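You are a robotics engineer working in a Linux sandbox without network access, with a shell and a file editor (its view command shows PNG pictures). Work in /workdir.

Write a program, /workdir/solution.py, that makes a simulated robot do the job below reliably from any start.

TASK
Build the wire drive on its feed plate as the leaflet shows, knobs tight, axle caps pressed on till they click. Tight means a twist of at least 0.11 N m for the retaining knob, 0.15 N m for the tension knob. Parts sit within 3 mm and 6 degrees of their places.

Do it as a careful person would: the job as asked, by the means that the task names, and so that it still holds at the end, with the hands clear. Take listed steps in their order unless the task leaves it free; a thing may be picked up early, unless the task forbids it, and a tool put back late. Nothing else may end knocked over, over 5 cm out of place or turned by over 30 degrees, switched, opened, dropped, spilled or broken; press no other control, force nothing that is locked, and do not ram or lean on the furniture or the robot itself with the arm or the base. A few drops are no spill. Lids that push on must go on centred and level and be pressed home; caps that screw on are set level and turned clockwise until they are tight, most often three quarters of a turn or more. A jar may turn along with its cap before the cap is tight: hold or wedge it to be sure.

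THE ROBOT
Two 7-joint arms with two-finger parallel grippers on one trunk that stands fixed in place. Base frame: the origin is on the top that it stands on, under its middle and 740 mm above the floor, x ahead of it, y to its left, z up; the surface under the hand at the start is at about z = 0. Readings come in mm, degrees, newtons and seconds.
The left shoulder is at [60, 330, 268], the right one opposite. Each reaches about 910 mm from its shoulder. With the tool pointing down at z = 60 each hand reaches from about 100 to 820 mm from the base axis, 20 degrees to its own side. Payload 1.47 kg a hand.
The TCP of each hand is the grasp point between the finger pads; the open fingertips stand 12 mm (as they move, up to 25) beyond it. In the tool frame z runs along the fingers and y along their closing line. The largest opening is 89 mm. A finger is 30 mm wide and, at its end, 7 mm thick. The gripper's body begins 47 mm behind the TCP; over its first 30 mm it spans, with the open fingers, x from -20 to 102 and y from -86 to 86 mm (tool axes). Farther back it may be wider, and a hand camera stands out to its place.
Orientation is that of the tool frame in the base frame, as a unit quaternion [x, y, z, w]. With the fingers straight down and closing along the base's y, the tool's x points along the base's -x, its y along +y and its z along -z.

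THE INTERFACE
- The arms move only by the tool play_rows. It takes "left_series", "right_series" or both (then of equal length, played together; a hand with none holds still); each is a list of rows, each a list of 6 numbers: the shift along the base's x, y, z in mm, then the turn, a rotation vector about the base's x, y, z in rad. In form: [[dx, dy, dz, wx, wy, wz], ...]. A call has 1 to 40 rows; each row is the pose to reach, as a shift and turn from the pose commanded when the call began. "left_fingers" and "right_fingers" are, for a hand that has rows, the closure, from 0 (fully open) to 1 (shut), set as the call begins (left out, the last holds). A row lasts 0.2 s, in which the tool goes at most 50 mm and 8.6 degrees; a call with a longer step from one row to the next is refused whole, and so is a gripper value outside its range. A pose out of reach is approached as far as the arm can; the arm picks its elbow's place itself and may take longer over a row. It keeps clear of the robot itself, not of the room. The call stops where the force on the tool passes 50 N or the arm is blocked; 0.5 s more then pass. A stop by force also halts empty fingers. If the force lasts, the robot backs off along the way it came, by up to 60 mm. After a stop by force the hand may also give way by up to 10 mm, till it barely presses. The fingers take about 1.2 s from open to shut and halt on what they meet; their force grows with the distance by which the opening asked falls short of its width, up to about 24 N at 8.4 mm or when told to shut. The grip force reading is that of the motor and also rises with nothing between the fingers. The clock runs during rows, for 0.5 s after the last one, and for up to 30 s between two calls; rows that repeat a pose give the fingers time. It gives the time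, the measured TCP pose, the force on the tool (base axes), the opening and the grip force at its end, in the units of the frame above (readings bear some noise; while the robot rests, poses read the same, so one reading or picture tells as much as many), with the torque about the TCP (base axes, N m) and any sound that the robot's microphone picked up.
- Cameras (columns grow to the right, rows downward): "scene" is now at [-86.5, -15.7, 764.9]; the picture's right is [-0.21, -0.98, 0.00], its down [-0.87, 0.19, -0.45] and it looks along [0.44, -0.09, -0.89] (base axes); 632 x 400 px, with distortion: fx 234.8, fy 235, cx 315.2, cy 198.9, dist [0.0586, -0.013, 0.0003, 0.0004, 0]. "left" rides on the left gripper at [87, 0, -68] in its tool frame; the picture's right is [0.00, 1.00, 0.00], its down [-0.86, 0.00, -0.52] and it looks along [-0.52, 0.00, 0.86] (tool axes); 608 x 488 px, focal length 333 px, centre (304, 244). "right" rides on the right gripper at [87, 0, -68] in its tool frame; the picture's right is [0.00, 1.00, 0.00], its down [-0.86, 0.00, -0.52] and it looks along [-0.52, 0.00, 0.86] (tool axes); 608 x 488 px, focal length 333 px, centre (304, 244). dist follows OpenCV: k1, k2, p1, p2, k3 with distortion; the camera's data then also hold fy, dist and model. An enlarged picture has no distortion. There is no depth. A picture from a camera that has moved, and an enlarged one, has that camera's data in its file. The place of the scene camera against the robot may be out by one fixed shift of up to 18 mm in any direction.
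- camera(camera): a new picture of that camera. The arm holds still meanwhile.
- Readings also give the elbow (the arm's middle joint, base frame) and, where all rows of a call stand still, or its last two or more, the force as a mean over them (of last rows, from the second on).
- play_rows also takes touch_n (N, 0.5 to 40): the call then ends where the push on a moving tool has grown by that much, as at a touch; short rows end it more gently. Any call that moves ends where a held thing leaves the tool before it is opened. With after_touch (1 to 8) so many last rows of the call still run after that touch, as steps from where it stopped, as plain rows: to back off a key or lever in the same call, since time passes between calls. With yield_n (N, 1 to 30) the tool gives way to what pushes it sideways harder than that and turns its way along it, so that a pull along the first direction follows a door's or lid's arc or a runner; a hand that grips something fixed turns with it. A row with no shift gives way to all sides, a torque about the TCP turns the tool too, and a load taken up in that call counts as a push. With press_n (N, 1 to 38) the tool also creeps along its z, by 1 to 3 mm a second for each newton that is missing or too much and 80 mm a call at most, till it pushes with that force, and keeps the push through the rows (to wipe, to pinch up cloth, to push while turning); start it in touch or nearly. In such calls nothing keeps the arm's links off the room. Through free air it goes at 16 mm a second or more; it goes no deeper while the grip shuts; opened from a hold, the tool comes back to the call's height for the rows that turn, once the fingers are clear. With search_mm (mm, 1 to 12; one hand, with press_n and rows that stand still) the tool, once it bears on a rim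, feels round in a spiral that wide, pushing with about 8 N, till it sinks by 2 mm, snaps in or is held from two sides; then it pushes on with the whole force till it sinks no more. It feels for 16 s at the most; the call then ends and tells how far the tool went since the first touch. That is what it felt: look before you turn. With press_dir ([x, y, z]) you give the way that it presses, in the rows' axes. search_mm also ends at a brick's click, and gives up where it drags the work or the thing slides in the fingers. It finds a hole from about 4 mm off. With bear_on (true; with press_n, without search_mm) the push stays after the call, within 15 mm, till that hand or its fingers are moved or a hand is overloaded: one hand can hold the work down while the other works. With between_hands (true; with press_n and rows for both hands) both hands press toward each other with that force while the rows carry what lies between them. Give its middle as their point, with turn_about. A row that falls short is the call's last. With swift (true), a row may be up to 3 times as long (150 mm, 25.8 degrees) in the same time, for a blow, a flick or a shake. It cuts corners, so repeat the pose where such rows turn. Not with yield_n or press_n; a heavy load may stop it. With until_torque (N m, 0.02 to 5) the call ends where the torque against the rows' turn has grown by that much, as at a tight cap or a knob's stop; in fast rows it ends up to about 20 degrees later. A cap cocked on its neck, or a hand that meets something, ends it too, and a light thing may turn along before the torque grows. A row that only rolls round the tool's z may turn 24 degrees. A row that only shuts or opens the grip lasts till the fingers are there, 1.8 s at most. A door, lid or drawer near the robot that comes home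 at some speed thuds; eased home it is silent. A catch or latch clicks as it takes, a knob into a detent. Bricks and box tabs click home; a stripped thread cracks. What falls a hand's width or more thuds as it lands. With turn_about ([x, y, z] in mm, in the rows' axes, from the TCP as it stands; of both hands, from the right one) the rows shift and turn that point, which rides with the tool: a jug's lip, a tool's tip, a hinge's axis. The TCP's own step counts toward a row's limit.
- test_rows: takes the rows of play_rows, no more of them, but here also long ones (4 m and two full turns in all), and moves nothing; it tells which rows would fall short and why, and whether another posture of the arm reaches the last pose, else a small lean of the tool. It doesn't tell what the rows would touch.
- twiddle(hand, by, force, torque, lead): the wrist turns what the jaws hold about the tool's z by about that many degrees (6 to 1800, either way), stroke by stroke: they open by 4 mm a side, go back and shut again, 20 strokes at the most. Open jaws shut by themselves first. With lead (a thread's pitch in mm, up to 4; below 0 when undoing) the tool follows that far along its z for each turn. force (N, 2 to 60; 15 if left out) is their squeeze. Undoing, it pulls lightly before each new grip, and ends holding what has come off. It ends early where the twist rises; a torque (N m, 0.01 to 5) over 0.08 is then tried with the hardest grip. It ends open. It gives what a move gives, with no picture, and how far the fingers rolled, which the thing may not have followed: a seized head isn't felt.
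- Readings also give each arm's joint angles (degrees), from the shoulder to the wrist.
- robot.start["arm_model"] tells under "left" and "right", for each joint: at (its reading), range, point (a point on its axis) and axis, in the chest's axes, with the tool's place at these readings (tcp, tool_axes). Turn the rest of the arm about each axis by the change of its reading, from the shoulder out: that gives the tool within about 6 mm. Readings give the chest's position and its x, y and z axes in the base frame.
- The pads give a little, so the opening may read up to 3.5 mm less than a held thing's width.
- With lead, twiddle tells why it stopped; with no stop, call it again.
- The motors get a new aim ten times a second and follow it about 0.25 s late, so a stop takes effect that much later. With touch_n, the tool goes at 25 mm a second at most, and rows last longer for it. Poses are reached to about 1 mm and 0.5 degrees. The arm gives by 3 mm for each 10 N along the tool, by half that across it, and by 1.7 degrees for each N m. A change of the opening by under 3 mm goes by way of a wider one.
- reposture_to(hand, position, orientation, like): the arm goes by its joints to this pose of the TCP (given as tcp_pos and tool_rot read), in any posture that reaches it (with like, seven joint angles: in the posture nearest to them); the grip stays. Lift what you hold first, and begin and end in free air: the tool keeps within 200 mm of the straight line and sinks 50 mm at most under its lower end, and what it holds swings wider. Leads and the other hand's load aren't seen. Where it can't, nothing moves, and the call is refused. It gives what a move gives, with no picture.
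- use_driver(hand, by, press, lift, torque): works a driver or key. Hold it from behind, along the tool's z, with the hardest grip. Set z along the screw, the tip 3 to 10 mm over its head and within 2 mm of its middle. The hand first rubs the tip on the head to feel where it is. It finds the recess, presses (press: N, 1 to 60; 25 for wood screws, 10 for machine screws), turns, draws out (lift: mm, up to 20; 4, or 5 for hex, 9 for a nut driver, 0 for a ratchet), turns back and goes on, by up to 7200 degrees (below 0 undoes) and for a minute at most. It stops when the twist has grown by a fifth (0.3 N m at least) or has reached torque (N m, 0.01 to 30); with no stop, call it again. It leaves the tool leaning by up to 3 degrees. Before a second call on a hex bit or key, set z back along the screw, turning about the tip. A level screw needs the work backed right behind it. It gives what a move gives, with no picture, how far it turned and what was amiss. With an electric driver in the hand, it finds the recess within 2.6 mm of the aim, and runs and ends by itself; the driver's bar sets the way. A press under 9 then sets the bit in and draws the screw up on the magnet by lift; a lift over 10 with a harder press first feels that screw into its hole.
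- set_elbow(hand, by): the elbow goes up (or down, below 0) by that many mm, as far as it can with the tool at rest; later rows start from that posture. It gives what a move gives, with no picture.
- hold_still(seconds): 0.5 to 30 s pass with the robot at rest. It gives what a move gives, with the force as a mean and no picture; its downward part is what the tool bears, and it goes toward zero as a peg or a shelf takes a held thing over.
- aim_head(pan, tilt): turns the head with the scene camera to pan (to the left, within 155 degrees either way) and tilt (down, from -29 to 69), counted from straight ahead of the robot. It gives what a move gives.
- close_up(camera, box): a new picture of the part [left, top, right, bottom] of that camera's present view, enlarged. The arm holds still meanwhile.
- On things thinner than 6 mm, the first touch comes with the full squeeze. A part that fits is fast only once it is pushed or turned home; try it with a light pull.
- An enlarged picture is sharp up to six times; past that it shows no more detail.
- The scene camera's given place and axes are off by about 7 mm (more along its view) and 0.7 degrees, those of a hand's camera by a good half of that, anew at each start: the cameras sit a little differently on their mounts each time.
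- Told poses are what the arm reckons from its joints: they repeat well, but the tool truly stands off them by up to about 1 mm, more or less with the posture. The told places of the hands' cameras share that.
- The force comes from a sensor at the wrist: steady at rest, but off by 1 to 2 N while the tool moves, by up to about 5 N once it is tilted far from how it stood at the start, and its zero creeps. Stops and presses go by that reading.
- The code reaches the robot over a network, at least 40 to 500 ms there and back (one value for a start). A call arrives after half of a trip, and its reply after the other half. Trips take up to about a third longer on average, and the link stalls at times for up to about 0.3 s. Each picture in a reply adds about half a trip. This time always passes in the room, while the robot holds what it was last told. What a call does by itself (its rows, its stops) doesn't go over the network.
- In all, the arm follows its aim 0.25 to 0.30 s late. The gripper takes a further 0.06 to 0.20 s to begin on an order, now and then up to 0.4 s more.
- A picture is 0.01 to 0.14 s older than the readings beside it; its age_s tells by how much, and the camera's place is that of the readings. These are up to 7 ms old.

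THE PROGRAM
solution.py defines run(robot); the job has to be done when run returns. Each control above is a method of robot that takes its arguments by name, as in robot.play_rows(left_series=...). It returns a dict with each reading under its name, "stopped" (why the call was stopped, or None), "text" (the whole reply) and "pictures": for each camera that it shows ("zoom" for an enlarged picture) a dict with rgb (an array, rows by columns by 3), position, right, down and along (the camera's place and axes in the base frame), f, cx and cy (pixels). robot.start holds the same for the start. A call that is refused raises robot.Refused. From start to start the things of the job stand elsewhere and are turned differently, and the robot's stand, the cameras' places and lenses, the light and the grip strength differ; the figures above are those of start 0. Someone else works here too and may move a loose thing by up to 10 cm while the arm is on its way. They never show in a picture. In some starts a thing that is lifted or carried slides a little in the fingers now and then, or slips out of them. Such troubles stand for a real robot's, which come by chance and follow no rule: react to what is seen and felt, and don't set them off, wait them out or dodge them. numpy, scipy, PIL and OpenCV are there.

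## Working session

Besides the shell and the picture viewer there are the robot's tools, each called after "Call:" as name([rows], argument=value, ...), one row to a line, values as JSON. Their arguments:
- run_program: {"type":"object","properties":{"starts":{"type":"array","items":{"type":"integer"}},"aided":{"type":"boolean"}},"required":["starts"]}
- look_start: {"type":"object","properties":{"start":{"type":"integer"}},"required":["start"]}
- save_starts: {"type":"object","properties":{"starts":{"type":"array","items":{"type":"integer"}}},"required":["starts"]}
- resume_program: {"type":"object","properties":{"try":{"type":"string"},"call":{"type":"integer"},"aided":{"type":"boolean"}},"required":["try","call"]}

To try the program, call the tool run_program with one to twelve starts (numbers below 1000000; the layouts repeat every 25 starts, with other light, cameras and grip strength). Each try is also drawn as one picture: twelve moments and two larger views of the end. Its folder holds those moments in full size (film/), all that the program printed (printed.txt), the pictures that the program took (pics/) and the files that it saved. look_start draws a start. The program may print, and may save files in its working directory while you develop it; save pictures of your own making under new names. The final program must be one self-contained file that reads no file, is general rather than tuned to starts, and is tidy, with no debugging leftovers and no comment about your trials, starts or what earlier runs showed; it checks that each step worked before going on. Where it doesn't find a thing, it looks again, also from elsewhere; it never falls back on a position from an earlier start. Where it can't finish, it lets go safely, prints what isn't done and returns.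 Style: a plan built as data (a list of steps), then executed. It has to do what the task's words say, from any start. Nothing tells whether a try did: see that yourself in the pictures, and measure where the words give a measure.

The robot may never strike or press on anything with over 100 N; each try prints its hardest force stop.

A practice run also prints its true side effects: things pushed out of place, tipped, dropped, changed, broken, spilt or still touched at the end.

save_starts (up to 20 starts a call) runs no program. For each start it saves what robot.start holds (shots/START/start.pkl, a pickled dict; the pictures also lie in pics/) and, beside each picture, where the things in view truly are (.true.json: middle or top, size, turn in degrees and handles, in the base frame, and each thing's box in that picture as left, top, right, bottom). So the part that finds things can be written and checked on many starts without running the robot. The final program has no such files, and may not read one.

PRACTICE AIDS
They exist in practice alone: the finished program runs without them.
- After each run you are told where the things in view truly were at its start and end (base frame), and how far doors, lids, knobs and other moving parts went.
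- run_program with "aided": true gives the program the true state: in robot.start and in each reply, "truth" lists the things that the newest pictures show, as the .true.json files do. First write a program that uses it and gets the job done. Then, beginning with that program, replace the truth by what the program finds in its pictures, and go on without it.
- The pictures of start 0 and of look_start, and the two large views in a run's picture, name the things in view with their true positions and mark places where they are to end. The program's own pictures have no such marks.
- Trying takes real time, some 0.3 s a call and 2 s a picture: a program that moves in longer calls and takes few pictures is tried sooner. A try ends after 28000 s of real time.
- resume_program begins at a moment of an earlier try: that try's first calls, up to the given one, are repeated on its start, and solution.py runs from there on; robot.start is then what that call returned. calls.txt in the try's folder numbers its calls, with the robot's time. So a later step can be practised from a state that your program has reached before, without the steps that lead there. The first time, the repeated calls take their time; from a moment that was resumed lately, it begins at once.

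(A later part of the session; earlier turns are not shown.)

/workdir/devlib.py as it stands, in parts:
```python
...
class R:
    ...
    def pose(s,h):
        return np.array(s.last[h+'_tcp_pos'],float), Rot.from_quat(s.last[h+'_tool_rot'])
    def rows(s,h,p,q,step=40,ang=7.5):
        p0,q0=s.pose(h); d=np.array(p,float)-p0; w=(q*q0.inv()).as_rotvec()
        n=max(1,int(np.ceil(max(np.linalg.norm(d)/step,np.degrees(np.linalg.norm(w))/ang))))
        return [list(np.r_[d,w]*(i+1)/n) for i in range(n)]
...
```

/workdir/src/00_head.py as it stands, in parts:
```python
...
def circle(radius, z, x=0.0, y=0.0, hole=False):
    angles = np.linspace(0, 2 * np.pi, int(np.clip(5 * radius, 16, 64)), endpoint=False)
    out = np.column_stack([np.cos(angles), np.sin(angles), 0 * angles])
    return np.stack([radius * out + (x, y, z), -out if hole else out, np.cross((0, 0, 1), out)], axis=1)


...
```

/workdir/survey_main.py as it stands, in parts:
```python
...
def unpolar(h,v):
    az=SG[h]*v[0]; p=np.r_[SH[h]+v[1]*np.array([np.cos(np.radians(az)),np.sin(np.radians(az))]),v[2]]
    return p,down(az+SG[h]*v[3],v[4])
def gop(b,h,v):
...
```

```bash
cd /workdir && cat src/30_find.py devlib.py survey_main.py dv.py t_find.py colstat.py
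```

```text
# ---------------------------------------------------------------- finding things

@dataclass(eq=False)
class Part:
    kind: Kind
    pose: np.ndarray
    score: float = 0.0

    @property
    def solids(self):
        return placed(self.kind.solids, self.pose)

    @property
    def place(self):
        return self.pose[:3, 3]


def blobs(view, mask, z, smallest, largest):
    """The middle, at height z, and the radius of each patch of the mask whose area in mm2 is in this range."""
    count, _, stats, middles = cv2.connectedComponentsWithStats(mask.astype(np.uint8))
    for index in range(1, count):
        middle = view.on_level(middles[index], z)
        scale = view.scale(middle)
        if smallest < stats[index, cv2.CC_STAT_AREA] / scale ** 2 < largest and scale > 0.45:
            yield middle, max(stats[index, 2:4]) / scale / 2


def find_plate(views):
    """The plate's pose from its outline and its two screws, or None."""
    best = (None, 0.5)
    for view in views:
        grey = np.isin(view.colours, (LIGHT, DARK)) & ~view.silhouette(view.fingers + ROBOT_SOLIDS)
        grey = cv2.morphologyEx(grey.astype(np.uint8), cv2.MORPH_OPEN, np.ones((9, 9)))
        for middle, _ in blobs(view, grey, PLATE_HEIGHT, 9000, 45000):
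            pose, _ = search_edges(view, PLATE_OUTLINE, [flat(*middle, yaw) for yaw in range(-180, 0, 3)], 45, 0.5)
            for flip in (0, 180):
                start = pose @ turn("z", flip)
                for span, radius in ((4, 12), (1, 4)):
                    turns = [start @ turn("z", a) for a in np.linspace(-span, span, 7)]
                    start, score = search_edges(view, PLATE_EDGES, turns, radius)
                screws = apply(start, [(-100, -53, 2), (100, -53, 2)])
                score += 0.1 * (view.colour_at(screws) == DARK)[view.sees(screws)].sum()
                if score > best[1]:
                    best = (start, score)
    return best[0]


class Bench:
    """A map of where bare wood has been seen."""
    CELL, ORIGIN, SHAPE = 4.0, np.array([-100.0, -1000.0]), (250, 500)

    def __init__(self):
        self.cells = np.stack(np.meshgrid(*map(np.arange, self.SHAPE), indexing="ij"), -1) * self.CELL + self.ORIGIN
        self.wood = np.zeros(self.SHAPE, bool)

    def add(self, view):
        bare = cv2.erode((view.colours == WOOD).astype(np.uint8), np.ones((3, 3))).astype(np.float32)
        pixels = view.project(np.dstack([self.cells, np.zeros(self.SHAPE)]))
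        self.wood |= view.inside(pixels) & (view.sample(pixels, bare) > 0.5)

    def bare(self, points):
        index = np.clip(np.round((points[..., :2] - self.ORIGIN) / self.CELL).astype(int), 0, np.array(self.SHAPE) - 1)
        return self.wood[index[..., 0], index[..., 1]]

    def find_leaflet(self, plate):
        """The leaflet's foot: a straight border of the wood, somewhere behind the plate."""
        along = np.linspace(-1, 1, 22) * (LEAFLET_HALF_WIDTH - 8)
        covered = [(x, y, 0) for x in along for y in (5, 15)]
        free = ([(x, y, 0) for x in along for y in (-5, -15)]
                + [(side * (LEAFLET_HALF_WIDTH + x), 6, 0) for side in (-1, 1) for x in (8, 16, 24, 32)])
        places = apply(plate, [(x, y, 0) for x in range(-200, 201, 5) for y in range(150, 451, 3)])[:, :2]
        best = (-np.inf, None)
        for yaw in yaw_of(plate) + np.arange(-30, 30.1, 1.0):
            front, back = (self.bare(places[:, None] + apply(turn("z", yaw), p)[:, :2]).sum(1) for p in (free, covered))
            index = (front - back).argmax()
            best = max(best, (front[index] - back[index], flat(*places[index], 0, yaw)), key=lambda pair: pair[0])
        return best[1] if best[0] > 0.4 * len(free) else None


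def turnings(kind, pose, step=5.0):
    """The part's poses at all distinct turns about the middle of its top."""
    middle = frame(kind.edges[:, 0].mean(0) * (1, 1, 0))
    period = 180 if kind in (INLET, OUTLET) else kind.period
    return [pose @ middle @ turn("z", yaw) @ np.linalg.inv(middle) for yaw in np.arange(0, max(period, 1), step)]


def colour_share(view, kind, pose, solids=()):
    """How much of the part's visible top has the colour that it should have; glare makes any colour paler."""
    points = apply(pose, kind.patch)
    colours = view.colour_at(points)[view.sees(points, solids)]
    pale = {YELLOW: 0.6, DARK: 0.5}.get(kind.colour, 0.0) * (colours == LIGHT)
    shaded = (0.9 if kind is PRESSURE_ROLLER else 0.0) * (colours == DARK)
    return float(np.mean((colours == kind.colour) + pale + shaded)) if len(colours) else 0.0


def nose_evidence(view, part, solids=()):
    """Above 0 where a guide's nose shows on the side on which its pose has it, below 0 for the other side."""
    total = 0.0
    for side in (1, -1):
        points = apply(part.pose, [(side * x, 0, 19) for x in range(11, 23)])
        seen = view.sees(points, list(solids) + [box(-10, 10, -8, 8, 0, 38).at(part.pose)])
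        total += side * (np.isin(view.colour_at(points), (ORANGE, YELLOW))[seen] - 0.4).sum()
    return total


def rate(view, part, solids, radius, turns=(0,)):
    """The part's best pose nearby in this view with its score, or None where too little of it is in view."""
    kind = part.kind
    seen = view.sees(apply(part.pose, kind.edges[:, 0]), solids)
    if seen.mean() < 0.45 or view.scale(part.place) < 0.55:
        return None
    pose, score = search_edges(view, kind.edges[seen], [part.pose @ turn("z", a) for a in turns], radius)
    return Part(kind, pose, score * colour_share(view, kind, pose, solids))


def candidates(view, kinds, solids, level=0.0):
    """Upright parts that patches of colour in this view might be."""
    free = ~view.silhouette(view.fingers + solids)
    for kind in kinds:
        top = kind.edges[:, 0].mean(0)
        size = np.ptp(kind.edges[:, 0, :2], axis=0)
        mask = np.isin(view.colours, (LIGHT, DARK) if kind is PRESSURE_ROLLER else kind.colour) & free
        for middle, radius in blobs(view, mask, level + top[2], 0.2 * size.prod(), 6 * size.prod() + 900):
            start = frame(middle - top)
            pose, score = search_edges(view, kind.edges, turnings(kind, start), max(8.0, radius - size.min() / 4))
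            part = Part(kind, pose, score * colour_share(view, kind, pose, solids))
            if part.score > 0.35:
                yield part


def overlap(a, b):
    return distance(a.solids, np.concatenate([solid.skin(5.0) for solid in b.solids])).min() < -2.5


def find_parts(views, wanted, solids, region):
    """The upright loose parts that these views agree on, at most wanted[kind] of each kind."""
    guesses = []
    found = [part for view in views for part in candidates(view, KINDS, solids) if region(part.place)]
    for part in sorted(found, key=lambda part: -part.score):
        if not any(other.kind is part.kind and np.linalg.norm(other.place - part.place) < 6 for other in guesses):
            guesses.append(part)
    for part in guesses:
        ratings = [rating for view in views if (rating := rate(view, part, solids, 6.0))]
        scores = sorted((rating.score for rating in ratings), reverse=True)
        weight = 1 + 0.1 * np.log(len(part.kind.edges) / 40)
        part.score = weight * sum(scores[:max(2, len(scores) * 2 // 3)]) / (min(len(scores), max(2, len(scores) * 2 // 3)) + 0.15)
        if part.kind in (INLET, OUTLET) and sum(nose_evidence(view, part, solids) for view in views) < 0:
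            part.pose = part.pose @ turn("z", 180)
    parts = []
    for part in sorted(guesses, key=lambda part: -part.score):
        if (part.score > 0.42 and sum(other.kind is part.kind for other in parts) < wanted.get(part.kind, 0)
                and not any(overlap(part, other) for other in parts)):
            parts.append(part)
    return parts
import numpy as np, pickle
from scipy.spatial.transform import Rotation as Rot
def down(yaw=0.0, pitch=0.0):
    return Rot.from_euler('z', yaw, degrees=True)*Rot.from_euler('y', -pitch, degrees=True)*Rot.from_quat([0,1,0,0])
class R:
    def __init__(s, robot):
        s.r=robot; s.last=robot.start; s.shots=[]
    def pose(s,h):
        return np.array(s.last[h+'_tcp_pos'],float), Rot.from_quat(s.last[h+'_tool_rot'])
    def rows(s,h,p,q,step=40,ang=7.5):
        p0,q0=s.pose(h); d=np.array(p,float)-p0; w=(q*q0.inv()).as_rotvec()
        n=max(1,int(np.ceil(max(np.linalg.norm(d)/step,np.degrees(np.linalg.norm(w))/ang))))
        return [list(np.r_[d,w]*(i+1)/n) for i in range(n)]
    def go(s,h,p,q,step=40,**kw):
        rows=s.rows(h,p,q,step)
        s.last=s.r.play_rows(**{h+'_series':rows},**kw)
        p1,q1=s.pose(h)
        print('go',h,np.round(p,1),'->',p1,'ang %.2f'%np.degrees((q*q1.inv()).magnitude()),s.last['stopped'],s.last[h+'_joint angles'])
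        return s.last
    def cam(s,c,tag=''):
        r=s.r.camera(camera=c); p=dict(r['pictures'][c]); p['tag']=tag; p['cam']=c; p['read']={k:v for k,v in r.items() if k not in('pictures',)}; s.shots.append(p); return p
    def zoom(s,c,box,tag=''):
        r=s.r.close_up(camera=c,box=[float(b) for b in box]); p=dict(r['pictures']['zoom']); p['tag']=tag; p['cam']=c; p['read']={k:v for k,v in r.items() if k not in('pictures',)}; s.shots.append(p); return p
    def save(s,name='shots.pkl'):
        pickle.dump(s.shots,open(name,'wb'))
def proj(p,X):
    d=np.asarray(X,float)-p['position']
    z=d@p['along']
    return np.stack([p['cx']+p['f']*(d@p['right'])/z,p['cy']+p['f']*(d@p['down'])/z],-1)
def ray(p,uv):
    uv=np.asarray(uv,float)
    return p['along']+np.multiply.outer((uv[...,0]-p['cx'])/p['f'],p['right'])+np.multiply.outer((uv[...,1]-p['cy'])/p['f'],p['down'])
def onplane(p,uv,z):
    r=ray(p,uv); t=(z-p['position'][2])/r[...,2]
    return p['position']+r*t[...,None]
def viewpose(target,yaw,dist,pitch=0):
    q=down(yaw,pitch)
    along=q.apply([-0.517,0,0.856])
    return np.array(target)-along*dist-q.apply([87,0,-68]), q
def zoomat(b,c,X,rad,tag=''):
    p,q=b.pose(c)
    cam=dict(position=p+q.apply([87,0,-68]),right=q.apply([0,1,0]),down=q.apply([-.856,0,-.517]),along=q.apply([-.517,0,.856]),f=332.8,cx=304,cy=244)
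    u,v=proj(cam,X); w=rad*332.8/((np.array(X)-cam['position'])@cam['along'])
    return b.zoom(c,[max(0,u-w),max(0,v-w*.803),min(608,u+w),min(488,v+w*.803)],tag)
SH={'left':np.array([60,330.]),'right':np.array([60,-330.])}
SG={'left':1,'right':-1}
def polar(b,h):
    p,q=b.pose(h); d=p[:2]-SH[h]; az=np.degrees(np.arctan2(d[1],d[0]))
    y=q.apply([0,1,0]); yaw=np.degrees(np.arctan2(y[1],y[0]))-90
    rel=(SG[h]*(yaw-az))%360
    j7=b.last[h+'_joint angles'][6]+180
    rel+=360*np.round((j7-rel)/360)
    pitch=np.degrees(np.arcsin(q.apply([1,0,0])[2]))*-1
    return np.array([SG[h]*az,np.hypot(*d),p[2],rel,pitch])
def unpolar(h,v):
    az=SG[h]*v[0]; p=np.r_[SH[h]+v[1]*np.array([np.cos(np.radians(az)),np.sin(np.radians(az))]),v[2]]
    return p,down(az+SG[h]*v[3],v[4])
def gop(b,h,v):
    for it in range(3):
        v0=polar(b,h); v=np.array(v,float); d=v-v0
        n=int(np.ceil(max(np.hypot(np.radians(d[0])*max(v[1],v0[1]),np.hypot(d[1],d[2]))/45,np.hypot(abs(d[0]+d[3]),d[4])/8,1)))
        p0,q0=b.pose(h); rows=[]
        for i in range(min(n,40)):
            p,q=unpolar(h,v0+d*(i+1)/n); rows.append(list(np.r_[p-p0,(q*q0.inv()).as_rotvec()]))
        b.last=b.r.play_rows(**{h+'_series':rows})
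        if n<=40: break
    print(h,v,polar(b,h).round(0),b.last['stopped'],b.last[h+'_joint angles'])
def run(robot):
    b=R(robot)
    for h in ('left','right'):
        gop(b,h,[50,350,310,180,-22])
    for h in ('left','right'):
        b.cam(h,'o')
        gop(b,h,[0,350,310,180,-22]); b.cam(h,'f')
        gop(b,h,[-45,350,310,180,-22]); b.cam(h,'i')
        gop(b,h,[-60,400,300,90,-10]); b.cam(h,'i2')
        gop(b,h,[-60,400,300,270,-10]); b.cam(h,'i3')
        gop(b,h,[50,350,310,180,-22])
    b.cam('scene')
import glob,json,pickle,os
exec(''.join(open(f).read() for f in sorted(glob.glob('/workdir/src/*.py'))))
def loadpic(f):
    d=json.load(open(f[:-4]+'.json')); d['rgb']=cv2.imread(f)[...,::-1].copy(); return d
def draw(view,edges,ok=None,im=None,k=1):
    if im is None: im=cv2.resize(view.rgb,None,fx=k,fy=k,interpolation=cv2.INTER_CUBIC).copy()
    for i,p in enumerate(view.project(edges[:,0])):
        if abs(p).max()<5000: cv2.circle(im,(int(((p[0]+.5)*k-.5)*16),int(((p[1]+.5)*k-.5)*16)),14,(0,255,0) if ok is None or ok[i] else (255,0,255),-1,cv2.LINE_AA,4)
    return im
from mont import mont
np.set_printoptions(suppress=True,precision=2,linewidth=170)
import sys,time
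from colstat import *
def truth(s):
    T={}
    for c in ['scene','left','right']:
        for t in json.load(open(f'shots/{s%25}/pics/000_{c}.true.json'))['things']: T[(t['name'],tuple(t['centre']))]=t
    return [Part(*tpose(t)) for t in T.values()]
def topmap(views,parts,plate,leaf):
    g=np.stack(np.meshgrid(np.arange(700,-700,-1.5),np.arange(700,0,-1.5)),-1)[...,::-1]; X=np.dstack([g,np.full(g.shape[:2],15.)])
    im=np.zeros(g.shape[:2]+(3,),np.uint8); best=np.zeros(g.shape[:2])
    for v in views:
        uv=v.project(X); w=v.inside(uv)*(v.sample(uv,v.silhouette(placed(fingers(88.8,5),v.tool)).astype(np.float32))<.5)/np.linalg.norm(X-v.eye,axis=-1)
        m=w>best; im[m]=v.sample(uv,v.rgb)[m]; best=np.maximum(best,w)
    P=lambda p:(int((700-p[1])/1.5),int((700-p[0])/1.5))
    for p in parts:
        for e in apply(p.pose,p.kind.edges[::2,0]): im[P(e)[1]%im.shape[0],P(e)[0]%im.shape[1]]=(0,255,0)
        cv2.putText(im,'%s %.2f'%(p.kind.name[:3],p.score),P(p.place+(15,0,0)),0,.35,(255,255,255))
    for e in apply(plate,PLATE_OUTLINE[:,0]): cv2.circle(im,P(e),1,(255,0,255))
    if leaf is not None: cv2.line(im,P(apply(leaf,(-213,0,0))),P(apply(leaf,(213,0,0))),(255,0,255))
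    return im
if __name__=='__main__':
  ims=[]
  for d in sys.argv[1:]:
    s=int(d.split('start')[1]); cams={'left':Camera(),'right':Camera()}
    V=[View(loadpic(f),cams[f[:-4].split('_')[-1]]) for f in sorted(glob.glob(d+'/pics/*t.png')) if '000' not in f]
    t=time.time(); plate=find_plate(V); t1=time.time()
    B=Bench(); [B.add(v) for v in V]; leaf=B.find_leaflet(plate); t2=time.time()
    sol=placed(PLATE_SOLIDS,plate)+ROBOT_SOLIDS+placed(LEAFLET_SOLIDS,leaf)
    inv=np.linalg.inv(plate)
    parts=find_parts(V,{k:k.count+1 for k in KINDS},sol,lambda p:abs(apply(inv,p)[0])<520 and 20<p[0]<700)
    print(s,plate[:3,3],yaw_of(plate).round(1),leaf[:3,3],yaw_of(leaf).round(1),'t',np.diff([t,t1,t2,time.time()]),len(parts))
    T=truth(s)
    for q in T:
        m=[p for p in parts if p.kind is q.kind and np.linalg.norm(p.place-q.place)<15]
        if not m: print('  MISS',q.kind.name,q.place)
        elif q.kind.period and abs(wrap(yaw_of(m[0].pose)-yaw_of(q.pose),q.kind.period))>12: print('  YAW',q.kind.name,yaw_of(m[0].pose),yaw_of(q.pose))
    for k in KINDS:
        m=[p for p in parts if p.kind is k]
        if len(m)!=k.count: print('  COUNT',k.name,[(p.place[:2].round(),round(p.score,2)) for p in m])
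    print('  min',min(p.score for p in parts))
    ims.append(topmap(V,parts,plate,leaf))
  cv2.imwrite('v/m.png',np.vstack(ims[:3])[...,::-1])
from dv import *
NM={'grooved drive roller':'drive roller','smooth pressure roller':'pressure roller'}
K={k.name:k for k in KINDS}
def tpose(t):
    n=NM.get(t['name'],t['name']); x,y,_=t['centre']; a=t['yaw']
    off={'pressure lever':(180,-2.7,0),'inlet guide':(0,-8,0),'outlet guide':(180,-8,0),'gear guard':(0,0,-14)}.get(n,(0,0,0))
    return K[n],flat(x,y,0,a+off[0])@frame((off[1],off[2],0))
def logc(c):
    l=np.log(np.asarray(c,np.float32)+8); return np.stack([l[...,0]-l[...,1],l[...,2]-l[...,1],l[...,1]],-1)
if __name__=='__main__':
  rows=[]
  for s in range(20):
    T={}
    for c in ['scene','left','right']:
        for t in json.load(open(f'shots/{s}/pics/000_{c}.true.json'))['things']: T[(t['name'],tuple(t['centre']))]=t
    fs=[f'shots/{s}/pics/000_{c}.png' for c in('left','right')]+[f for f in glob.glob(f'runs/009_start{s}/pics/*[t].png') if '000' not in f]
    for f in fs:
        v=View(loadpic(f),Camera()); L=logc(v.smooth)
        w=(L[...,0]>.12)&(L[...,0]<.55)&(L[...,1]<-.15)&(L[...,1]>-.8)&(L[...,2]>3.9)
        wood=np.median(L[w],0)
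        if 'shots' in f: print(s,wood,L[w].std(0),end=' | ' if 'left' in f else '\n')
        for t in T.values():
            k,p=tpose(t); e=moved(p,k.edges)
            if not v.inside(v.project(e[:,0]),5).all() or hidden(placed(fingers(88.8,3),v.tool),e[:,0],v.pose()[:3,3]).any(): continue
            q,sc=search_edges(v,k.edges,[p],12)
            c=np.median(v.sample(v.project(apply(q,k.patch))),0)
            rows.append((k.name,s,sc,logc(c)-wood,c,wood))
  pickle.dump(rows,open('v/col.pkl','wb'))
  im=np.full((900,1500,3),255,np.uint8)
  for n,s,sc,d,c,w in rows:
    if sc<.3: continue
    for P in ((int(520+d[0]*300),int(560-d[1]*300)),(int(1000+(d[1]+1.2)*160),int(400-d[2]*250))):
        cv2.putText(im,n[0] if n[:3] not in('car','pre','gea') else {'carrier gear':'G','pressure lever':'L','pressure roller':'P','gear guard':'Y'}[n],P,0,.4,tuple(int(.75*a) for a in c[::-1]),1)
  for t in np.arange(-1.5,1.6,.5):
    cv2.line(im,(int(520+t*300),0),(int(520+t*300),900),(200,200,200) if t else (0,0,0),1);cv2.line(im,(0,int(560-t*300)),(980,int(560-t*300)),(200,200,200) if t else (0,0,0),1);cv2.line(im,(1000,int(400-t*250)),(1500,int(400-t*250)),(200,200,200) if t else (0,0,0),1)
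  cv2.imwrite('v/m.png',im)
  for k in KINDS:
    r=[x for x in rows if x[0]==k.name]; sc=np.array([x[2] for x in r]); d=np.array([x[3] for x in r if x[2]>.3])
    print(k.name,len(r),np.percentile(sc,[10,50,90]),*np.percentile(d,[3,50,97],axis=0).T)
```

```bash
cd /workdir && ls runs start0/pics v | head -80; cat mont.py montf.py; python3 -c "
import json
print(json.dumps(json.load(open('shots/0/pics/000_scene.true.json')))[:3000])"
```

```text
runs:
002_start1
003_start0
004_start0
005_start0
006_start0
007_start0
008_start0
009_start1
009_start18
009_start4

start0/pics:
000_left.json
000_left.png
000_right.json
000_right.png
000_scene.json
000_scene.png

v:
col.pkl
dist.png
leaf0.png
leaf1.png
leaf2.png
m.png
sc0.png
sc1.png
x.pkl
import sys,pickle,numpy as np,cv2
def mont(ims,cols,out,w=608,h=488,labels=None):
    r=[]
    for i,im in enumerate(ims):
        im=cv2.resize(im,(w,h),interpolation=cv2.INTER_AREA).copy()
        if labels: cv2.putText(im,str(labels[i]),(3,14),0,0.5,(255,255,0),1)
        r.append(im)
    while len(r)%cols: r.append(np.zeros_like(r[0]))
    cv2.imwrite(out,np.vstack([np.hstack(r[i:i+cols]) for i in range(0,len(r),cols)])[...,::-1])
if __name__=='__main__':
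    S=pickle.load(open(sys.argv[1],'rb')); idx=eval(sys.argv[2]); cols=int(sys.argv[3]); w=int(sys.argv[4]) if len(sys.argv)>4 else 608
    mont([S[i]['rgb'] for i in idx],cols,'v/m.png',w,int(w*488/608),['%d %s'%(i,S[i].get('tag','')) for i in idx])
import sys,glob,cv2
from mont import mont
fs=sys.argv[3:]
mont([cv2.imread(f)[...,::-1] for f in fs],int(sys.argv[1]),'v/m.png',int(sys.argv[2]),int(int(sys.argv[2])*488/608),[f.split('/')[-1][:-4] for f in fs])
{"time_s": 0.0, "things": [{"name": "pressure lever", "centre": [90.0, 137.0, 17.0], "size": [81.0, 20.0, 34.0], "yaw": -64.0, "tilt": 0, "foot_top_z": [0.0, 34.0], "box": [237, 255, 263, 277]}, {"name": "carrier gear", "centre": [98.0, -37.0, 5.0], "size": [39.0, 39.0, 10.0], "yaw": 75.0, "tilt": 0, "foot_top_z": [0.0, 10.0], "box": [299, 244, 312, 258]}, {"name": "grooved drive roller", "centre": [269.0, 145.0, 8.0], "size": [40.0, 40.0, 16.0], "yaw": -28.0, "tilt": 0, "foot_top_z": [0.0, 16.0], "box": [236, 208, 249, 220]}, {"name": "smooth pressure roller", "centre": [359.0, 179.0, 8.0], "size": [40.0, 40.0, 16.0], "yaw": -103.0, "tilt": 0, "foot_top_z": [0.0, 16.0], "box": [224, 186, 237, 198]}, {"name": "pressure lever", "centre": [435.0, -332.0, 17.0], "size": [81.0, 20.0, 34.0], "yaw": -6.0, "tilt": 0, "foot_top_z": [0.0, 34.0], "box": [358, 143, 367, 161]}, {"name": "carrier gear", "centre": [184.0, -305.0, 5.0], "size": [39.0, 39.0, 10.0], "yaw": -115.0, "tilt": 0, "foot_top_z": [0.0, 10.0], "box": [371, 204, 383, 216]}, {"name": "grooved drive roller", "centre": [419.0, -171.0, 8.0], "size": [40.0, 40.0, 16.0], "yaw": -89.0, "tilt": 0, "foot_top_z": [0.0, 16.0], "box": [318, 157, 329, 167]}, {"name": "smooth pressure roller", "centre": [588.0, -397.0, 8.0], "size": [40.0, 40.0, 16.0], "yaw": -11.0, "tilt":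 0, "foot_top_z": [0.0, 16.0], "box": [361, 115, 371, 125]}, {"name": "motor pinion", "centre": [449.0, 105.0, 13.0], "size": [33.0, 33.0, 25.0], "yaw": 2.0, "tilt": 0, "foot_top_z": [0.0, 25.0], "box": [245, 164, 255, 173]}, {"name": "inlet guide", "centre": [412.0, 47.0, 18.0], "size": [32.0, 12.0, 36.0], "yaw": 92.0, "tilt": 0, "foot_top_z": [0.0, 36.0], "box": [261, 167, 271, 176]}, {"name": "centre guide", "centre": [145.0, -180.0, 18.0], "size": [26.0, 12.0, 36.0], "yaw": 169.0, "tilt": 0, "foot_top_z": [0.0, 36.0], "box": [343, 223, 348, 231]}, {"name": "outlet guide", "centre": [257.0, -288.0, 18.0], "size": [32.0, 12.0, 36.0], "yaw": 66.0, "tilt": 0, "foot_top_z": [0.0, 36.0], "box": [360, 187, 371, 195]}, {"name": "gear guard", "centre": [210.0, 273.0, 15.0], "size": [84.0, 48.0, 30.0], "yaw": -45.0, "tilt": 0, "foot_top_z": [0.0, 30.0], "box": [192, 226, 219, 254]}, {"name": "retaining knob", "centre": [367.0, -6.0, 8.0], "size": [27.0, 27.0, 16.0], "yaw": 121.0, "tilt": 0, "foot_top_z": [0.0, 16.0], "box": [279, 177, 287, 185]}, {"name": "tension knob", "centre": [373.0, 102.0, 20.0], "size": [24.0, 24.0, 40.0], "yaw": 108.0, "tilt": 0, "foot_top_z": [0.0, 40.0], "box": [247, 178, 256, 189]}, {"name": "axle cap", "centre": [177.0, 55.0, 7.0], "size": [18.0, 18.0, 14.0], "yaw": 20.0, "tilt": 0, "foot_top_z": [0.0, 14.0], "box": [270, 231, 276, 237]}]}
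```

View /workdir/start0/pics/000_scene.png

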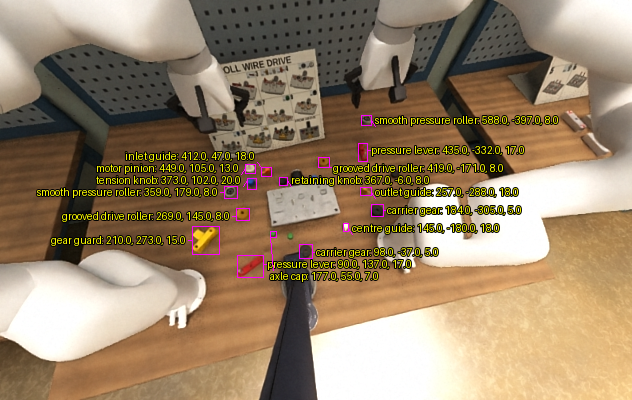

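View /workdir/start0/pics/000_left.png

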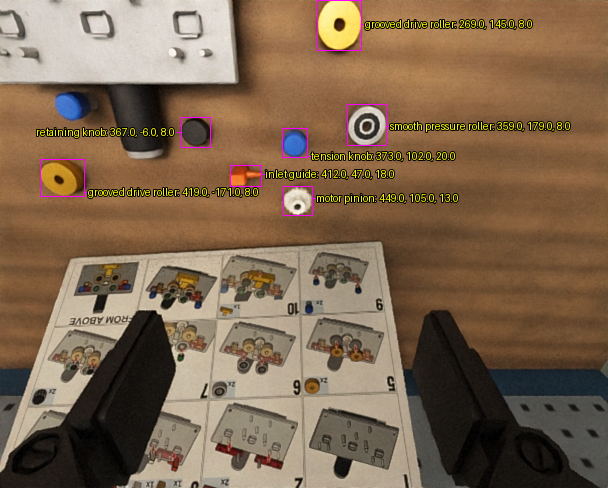

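View /workdir/v/leaf0.png

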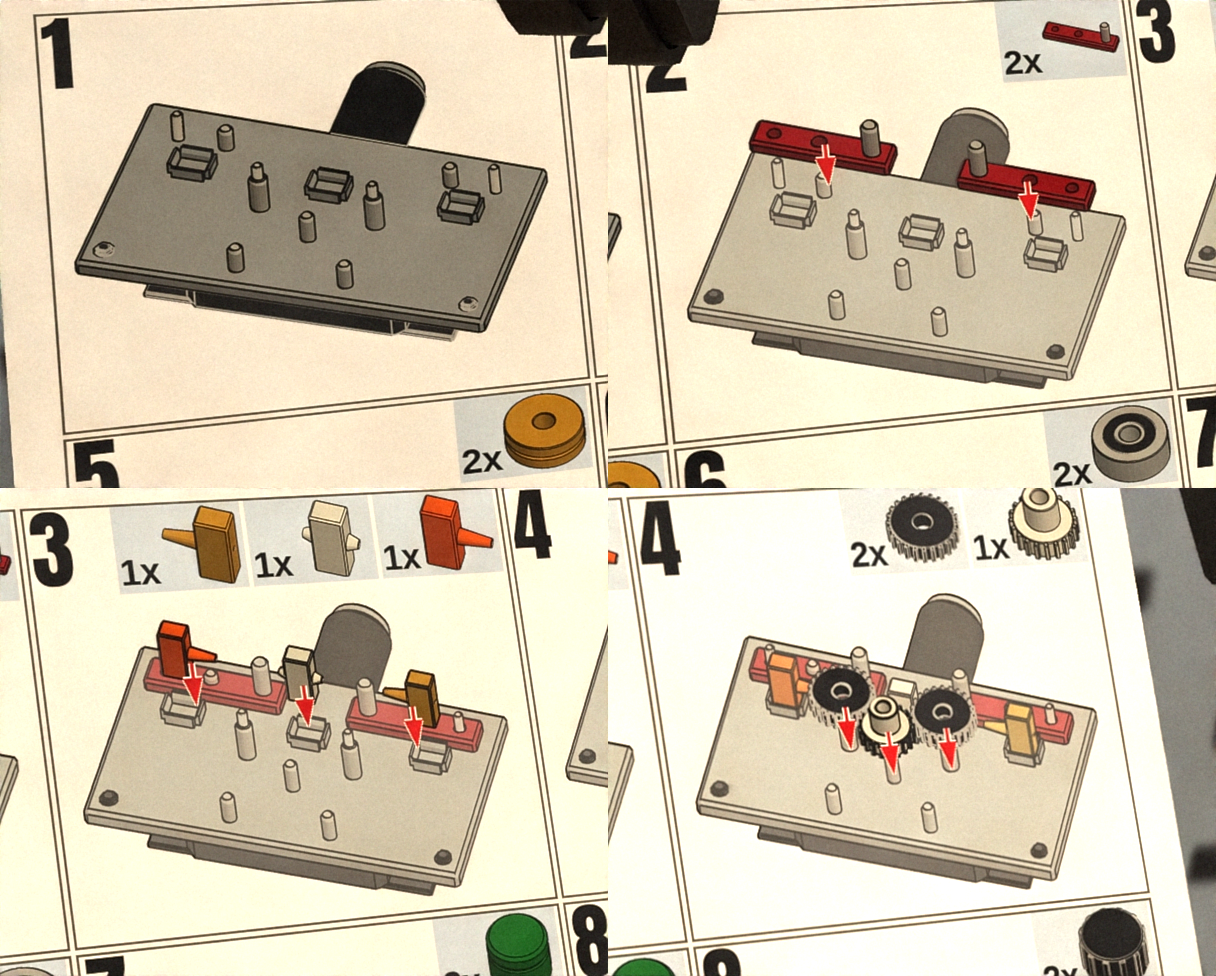

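```bash
cd /workdir && cat > main.py <<'EOF'
import re
def run(robot):
    b=R(robot)
    for j in robot.start['arm_model']['left']['joints'] if 'joints' in robot.start['arm_model']['left'] else []:
        print(j)
    if 'joints' not in robot.start['arm_model']['left']: print(robot.start['arm_model']['left'])
    gop(b,'right',[70,350,310,180,-22])
    h='left'
    out=open('reach.txt','w')
    def test(vs):
        p0,q0=b.pose(h); rows=[]
        for v in vs:
            p,q=unpolar(h,v); rows.append([float(a) for a in np.r_[p-p0,(q*q0.inv()).as_rotvec()]])
        t=robot.test_rows(left_series=rows)['text']; out.write(str(vs)+'\n'+t+'\n')
        bad=[int(a) for a in re.findall(r'rows? (\d+)',t)]
        return min(bad)-1 if bad else None
    for rel in (45,90,135,180,225,270,315):
        gop(b,h,[-20,330,150,rel,0])
        line='rel %d:'%rel
        for z,pitch in ((25,0),(100,0),(150,0),(200,0),(25,15),(25,-15),(150,15),(150,-15)):
            rs=list(range(290,90,-10))
            i=test([[-20,r,z,rel,pitch] for r in rs])
            line+=' z%d p%d: %s'%(z,pitch,rs[i] if i is not None else None)
        print(line)
    gop(b,h,[-60,600,150,180,0])
    for z,pitch in ((25,0),(100,0),(150,0),(200,0),(25,15),(25,-15),(150,15),(150,-15)):
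        rs=list(range(640,900,10))
        i=test([[-60,r,z,180,pitch] for r in rs]); print('far',z,pitch,rs[i] if i is not None else None)
EOF
sed -n '1,/^def run/p' survey_main.py | head -n -1 > polar_lib.py; cat devlib.py polar_lib.py main.py > solution.py
```

```text
(no output)
```

Call:
run_program(starts=[0], aided=true)

```text
start 0: the program ran to its end; ended at 51 s after 73 calls; force stops 0; side effects: none; picture: runs/010_start0/film.png
truly, at the start (base frame, mm): pressure lever middle [90.0, 137.0, 17.0], turned -64.0 degrees; carrier gear middle [98.0, -37.0, 5.0], turned 75.0 degrees; grooved drive roller middle [269.0, 145.0, 8.0], turned -28.0 degrees; smooth pressure roller middle [359.0, 179.0, 8.0], turned -103.0 degrees; pressure lever middle [435.0, -332.0, 17.0], turned -6.0 degrees; carrier gear middle [184.0, -305.0, 5.0], turned -115.0 degrees; grooved drive roller middle [419.0, -171.0, 8.0], turned -89.0 degrees; smooth pressure roller middle [588.0, -397.0, 8.0], turned -11.0 degrees; motor pinion middle [449.0, 105.0, 13.0], turned 2.0 degrees; inlet guide middle [412.0, 47.0, 18.0], turned 92.0 degrees; centre guide middle [145.0, -180.0, 18.0], turned 169.0 degrees; outlet guide middle [257.0, -288.0, 18.0], turned 66.0 degrees; gear guard middle [210.0, 273.0, 15.0], turned -45.0 degrees; retaining knob middle [367.0, -6.0, 8.0], turned 121.0 degrees; tension knob middle [373.0, 102.0, 20.0], turned 108.0 degrees; axle cap middle [177.0, 55.0, 7.0], turned 20.0 degrees
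truly, at the end (base frame, mm): pressure lever middle [90.0, 137.0, 17.0], turned -64.0 degrees; carrier gear middle [98.0, -37.0, 5.0], turned 75.0 degrees; grooved drive roller middle [269.0, 145.0, 8.0], turned -28.0 degrees; smooth pressure roller middle [359.0, 179.0, 8.0], turned -103.0 degrees; pressure lever middle [435.0, -332.0, 17.0], turned -6.0 degrees; carrier gear middle [184.0, -305.0, 5.0], turned -115.0 degrees; grooved drive roller middle [419.0, -171.0, 8.0], turned -89.0 degrees; smooth pressure roller middle [588.0, -397.0, 8.0], turned -11.0 degrees; motor pinion middle [449.0, 105.0, 13.0], turned 2.0 degrees; inlet guide middle [412.0, 47.0, 18.0], turned 92.0 degrees; centre guide middle [145.0, -180.0, 18.0], turned 169.0 degrees; outlet guide middle [257.0, -288.0, 18.0], turned 66.0 degrees; gear guard middle [210.0, 273.0, 15.0], turned -45.0 degrees; retaining knob middle [367.0, -6.0, 8.0], turned 121.0 degrees; tension knob middle [373.0, 102.0, 20.0], turned 108.0 degrees; axle cap middle [177.0, 55.0, 7.0], turned 20.0 degrees
0], [-3.0, 181.0], [-175.0, 175.0], [-95.0, 178.0], [-175.0, 175.0]], 'point': [[60.0, 330.0, 0.0], [60.0, 330.0, 0.0], [-11.2, 386.3, 278.6], [29.5, 357.4, 294.9], [314.7, 152.6, 289.7], [314.7, 152.6, 289.7], [376.3, 108.1, 192.7]], 'axis': [[0.0, 0.0, -1.0], [0.6207, 0.784, 0.0], [0.2429, -0.1923, -0.9508], [0.583, 0.8123, -0.0154], [-0.7875, 0.5697, 0.235], [0.5861, 0.8102, -0.0002], [-0.0002, 0.0003, 1.0]], 'slides': [False, False, False, False, False, False, False], 'tcp': [376.3, 108.0, 42.9], 'tool_axes': [[-1.0, 0.0, -0.0002], [0.0, 1.0, -0.0003], [0.0002, -0.0003, -1.0]]}
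right [ 70. 350. 310. 180. -22.] [ 70. 350. 310. 180. -22.] None [-33.0, -49.9, -27.3, 145.7, -29.9, 61.4, 24.8]
left [-20. 330. 150.  45.   0.] [-20. 330. 150.  45.  -0.] None [28.6, -21.2, -8.7, 151.4, -3.9, 49.7, -131.8]
rel 45: z25 p0: 170 z100 p0: 130 z150 p0: 120 z200 p0: 130 z25 p15: 220 z25 p-15: 120 z150 p15: 140 z150 p-15: 110
left [-20. 330. 150.  90.   0.] [-20. 330. 151.  90.   0.] None [21.5, -21.1, -1.4, 151.5, -0.9, 49.7, -89.2]
rel 90: z25 p0: 170 z100 p0: 150 z150 p0: 140 z200 p0: 150 z25 p15: 160 z25 p-15: 160 z150 p15: 140 z150 p-15: 140
left [-20. 330. 150. 135.   0.] [-20. 330. 149. 135.   0.] None [14.4, -21.3, 5.8, 151.7, 2.5, 49.5, -46.7]
rel 135: z25 p0: 170 z100 p0: 130 z150 p0: 110 z200 p0: 130 z25 p15: 120 z25 p-15: 200 z150 p15: 100 z150 p-15: 150
left [-20. 330. 150. 180.   0.] [-20. 330. 151. 180.  -0.] None [7.3, -21.9, 12.8, 151.7, 5.9, 49.7, -4.8]
rel 180: z25 p0: 170 z100 p0: 130 z150 p0: 120 z200 p0: 110 z25 p15: 110 z25 p-15: 220 z150 p15: None z150 p-15: 170
left [-20. 330. 150. 225.   0.] [-20. 330. 150. 225.   0.] None [0.0, -22.5, 19.8, 151.6, 10.0, 50.0, 36.9]
rel 225: z25 p0: 170 z100 p0: 130 z150 p0: 110 z200 p0: 110 z25 p15: 120 z25 p-15: 210 z150 p15: 110 z150 p-15: 140
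left [-20. 330. 150. 270.   0.] [-20. 331. 150. 270.  -0.] None [-7.7, -23.4, 27.5, 151.1, 13.6, 50.9, 79.1]
rel 270: z25 p0: 180 z100 p0: 150 z150 p0: 140 z200 p0: 150 z25 p15: 170 z25 p-15: 170 z150 p15: 140 z150 p-15: 140
left [-20. 330. 150. 315.   0.] [-20. 330. 150. 315.   0.] None [-15.5, -25.5, 35.1, 151.0, 18.4, 52.0, 120.4]
rel 315: z25 p0: 180 z100 p0: 140 z150 p0: 110 z200 p0: 120 z25 p15: 200 z25 p-15: 130 z150 p15: 150 z150 p-15: 120
left [-60. 600. 150. 180.   0.] [-60. 600. 149. 180.   0.] None [21.3, 40.5, 51.9, 89.1, -33.4, 67.2, 19.5]
far 25 0 730
far 100 0 730
far 150 0 720
far 200 0 710
far 25 15 670
far 25 -15 790
far 150 15 650
far 150 -15 790
```

```bash
cd /workdir && grep -m3 "fall short" runs/010_start0/reach.txt | cut -c1-600; python3 - <<'EOF'
import pickle,json,numpy as np,cv2
S=pickle.load(open('shots/0/start.pkl','rb'))
print(S['arm_model']['left']['range'])
from colstat import *
ims=[]
for s in range(20):
    S=pickle.load(open(f'shots/{s}/start.pkl','rb')); p=S['pictures']['scene']
    g=np.stack(np.meshgrid(np.arange(800,-800,-4.),np.arange(850,-50,-4.)),-1)[...,::-1]; X=np.dstack([g,np.full(g.shape[:2],30.)])
    d=X-np.array(p['position']); x=d@np.array(p['right'])/(d@np.array(p['along'])); y=d@np.array(p['down'])/(d@np.array(p['along']))
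    k=p['dist']; r2=x*x+y*y; f=1+k[0]*r2+k[1]*r2*r2
    im=cv2.remap(np.ascontiguousarray(p['rgb']),(p['cx']+p['f']*x*f).astype(np.float32),(p['cy']+p['fy']*y*f).astype(np.float32),cv2.INTER_LINEAR)
    P=lambda p:(int((800-p[1])/4),int((850-p[0])/4))
    for y0 in(330,-330):
        cv2.circle(im,P((60,y0)),int(175/4),(0,255,0)); cv2.circle(im,P((60,y0)),int(715/4),(0,255,255))
    for t in json.load(open(f'shots/{s}/pics/000_scene.true.json'))['things']: cv2.circle(im,P(t['centre']),2,(255,0,255),-1)
    cv2.putText(im,str(s),(3,14),0,.5,(255,255,0)); ims.append(im)
cv2.imwrite('v/m.png',np.vstack([np.hstack(ims[i:i+4]) for i in range(0,20,4)])[...,::-1])
EOF
```

```text
left hand would fall short: row 13, 14, 15, 16, 17, 18, 19, 20 (row 13: joint 4 at its end (1 is at the shoulder); short by 10.0 mm and 0.0 degrees; no clear posture reaches the last pose from here)
left hand would fall short: row 17, 18, 19, 20 (row 17: joint 2, 4 at its end (1 is at the shoulder); short by 11.0 mm and 0.0 degrees; no clear posture reaches the last pose from here)
left hand would fall short: row 18, 19, 20 (row 18: the arm would meet the robot's body; short by 13.0 mm and 0.0 degrees; no clear posture reaches the last pose from here)
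[[-175.0, 175.0], [-116.0, 118.0], [-175.0, 175.0], [-3.0, 181.0], [-175.0, 175.0], [-95.0, 178.0], [-175.0, 175.0]]
```

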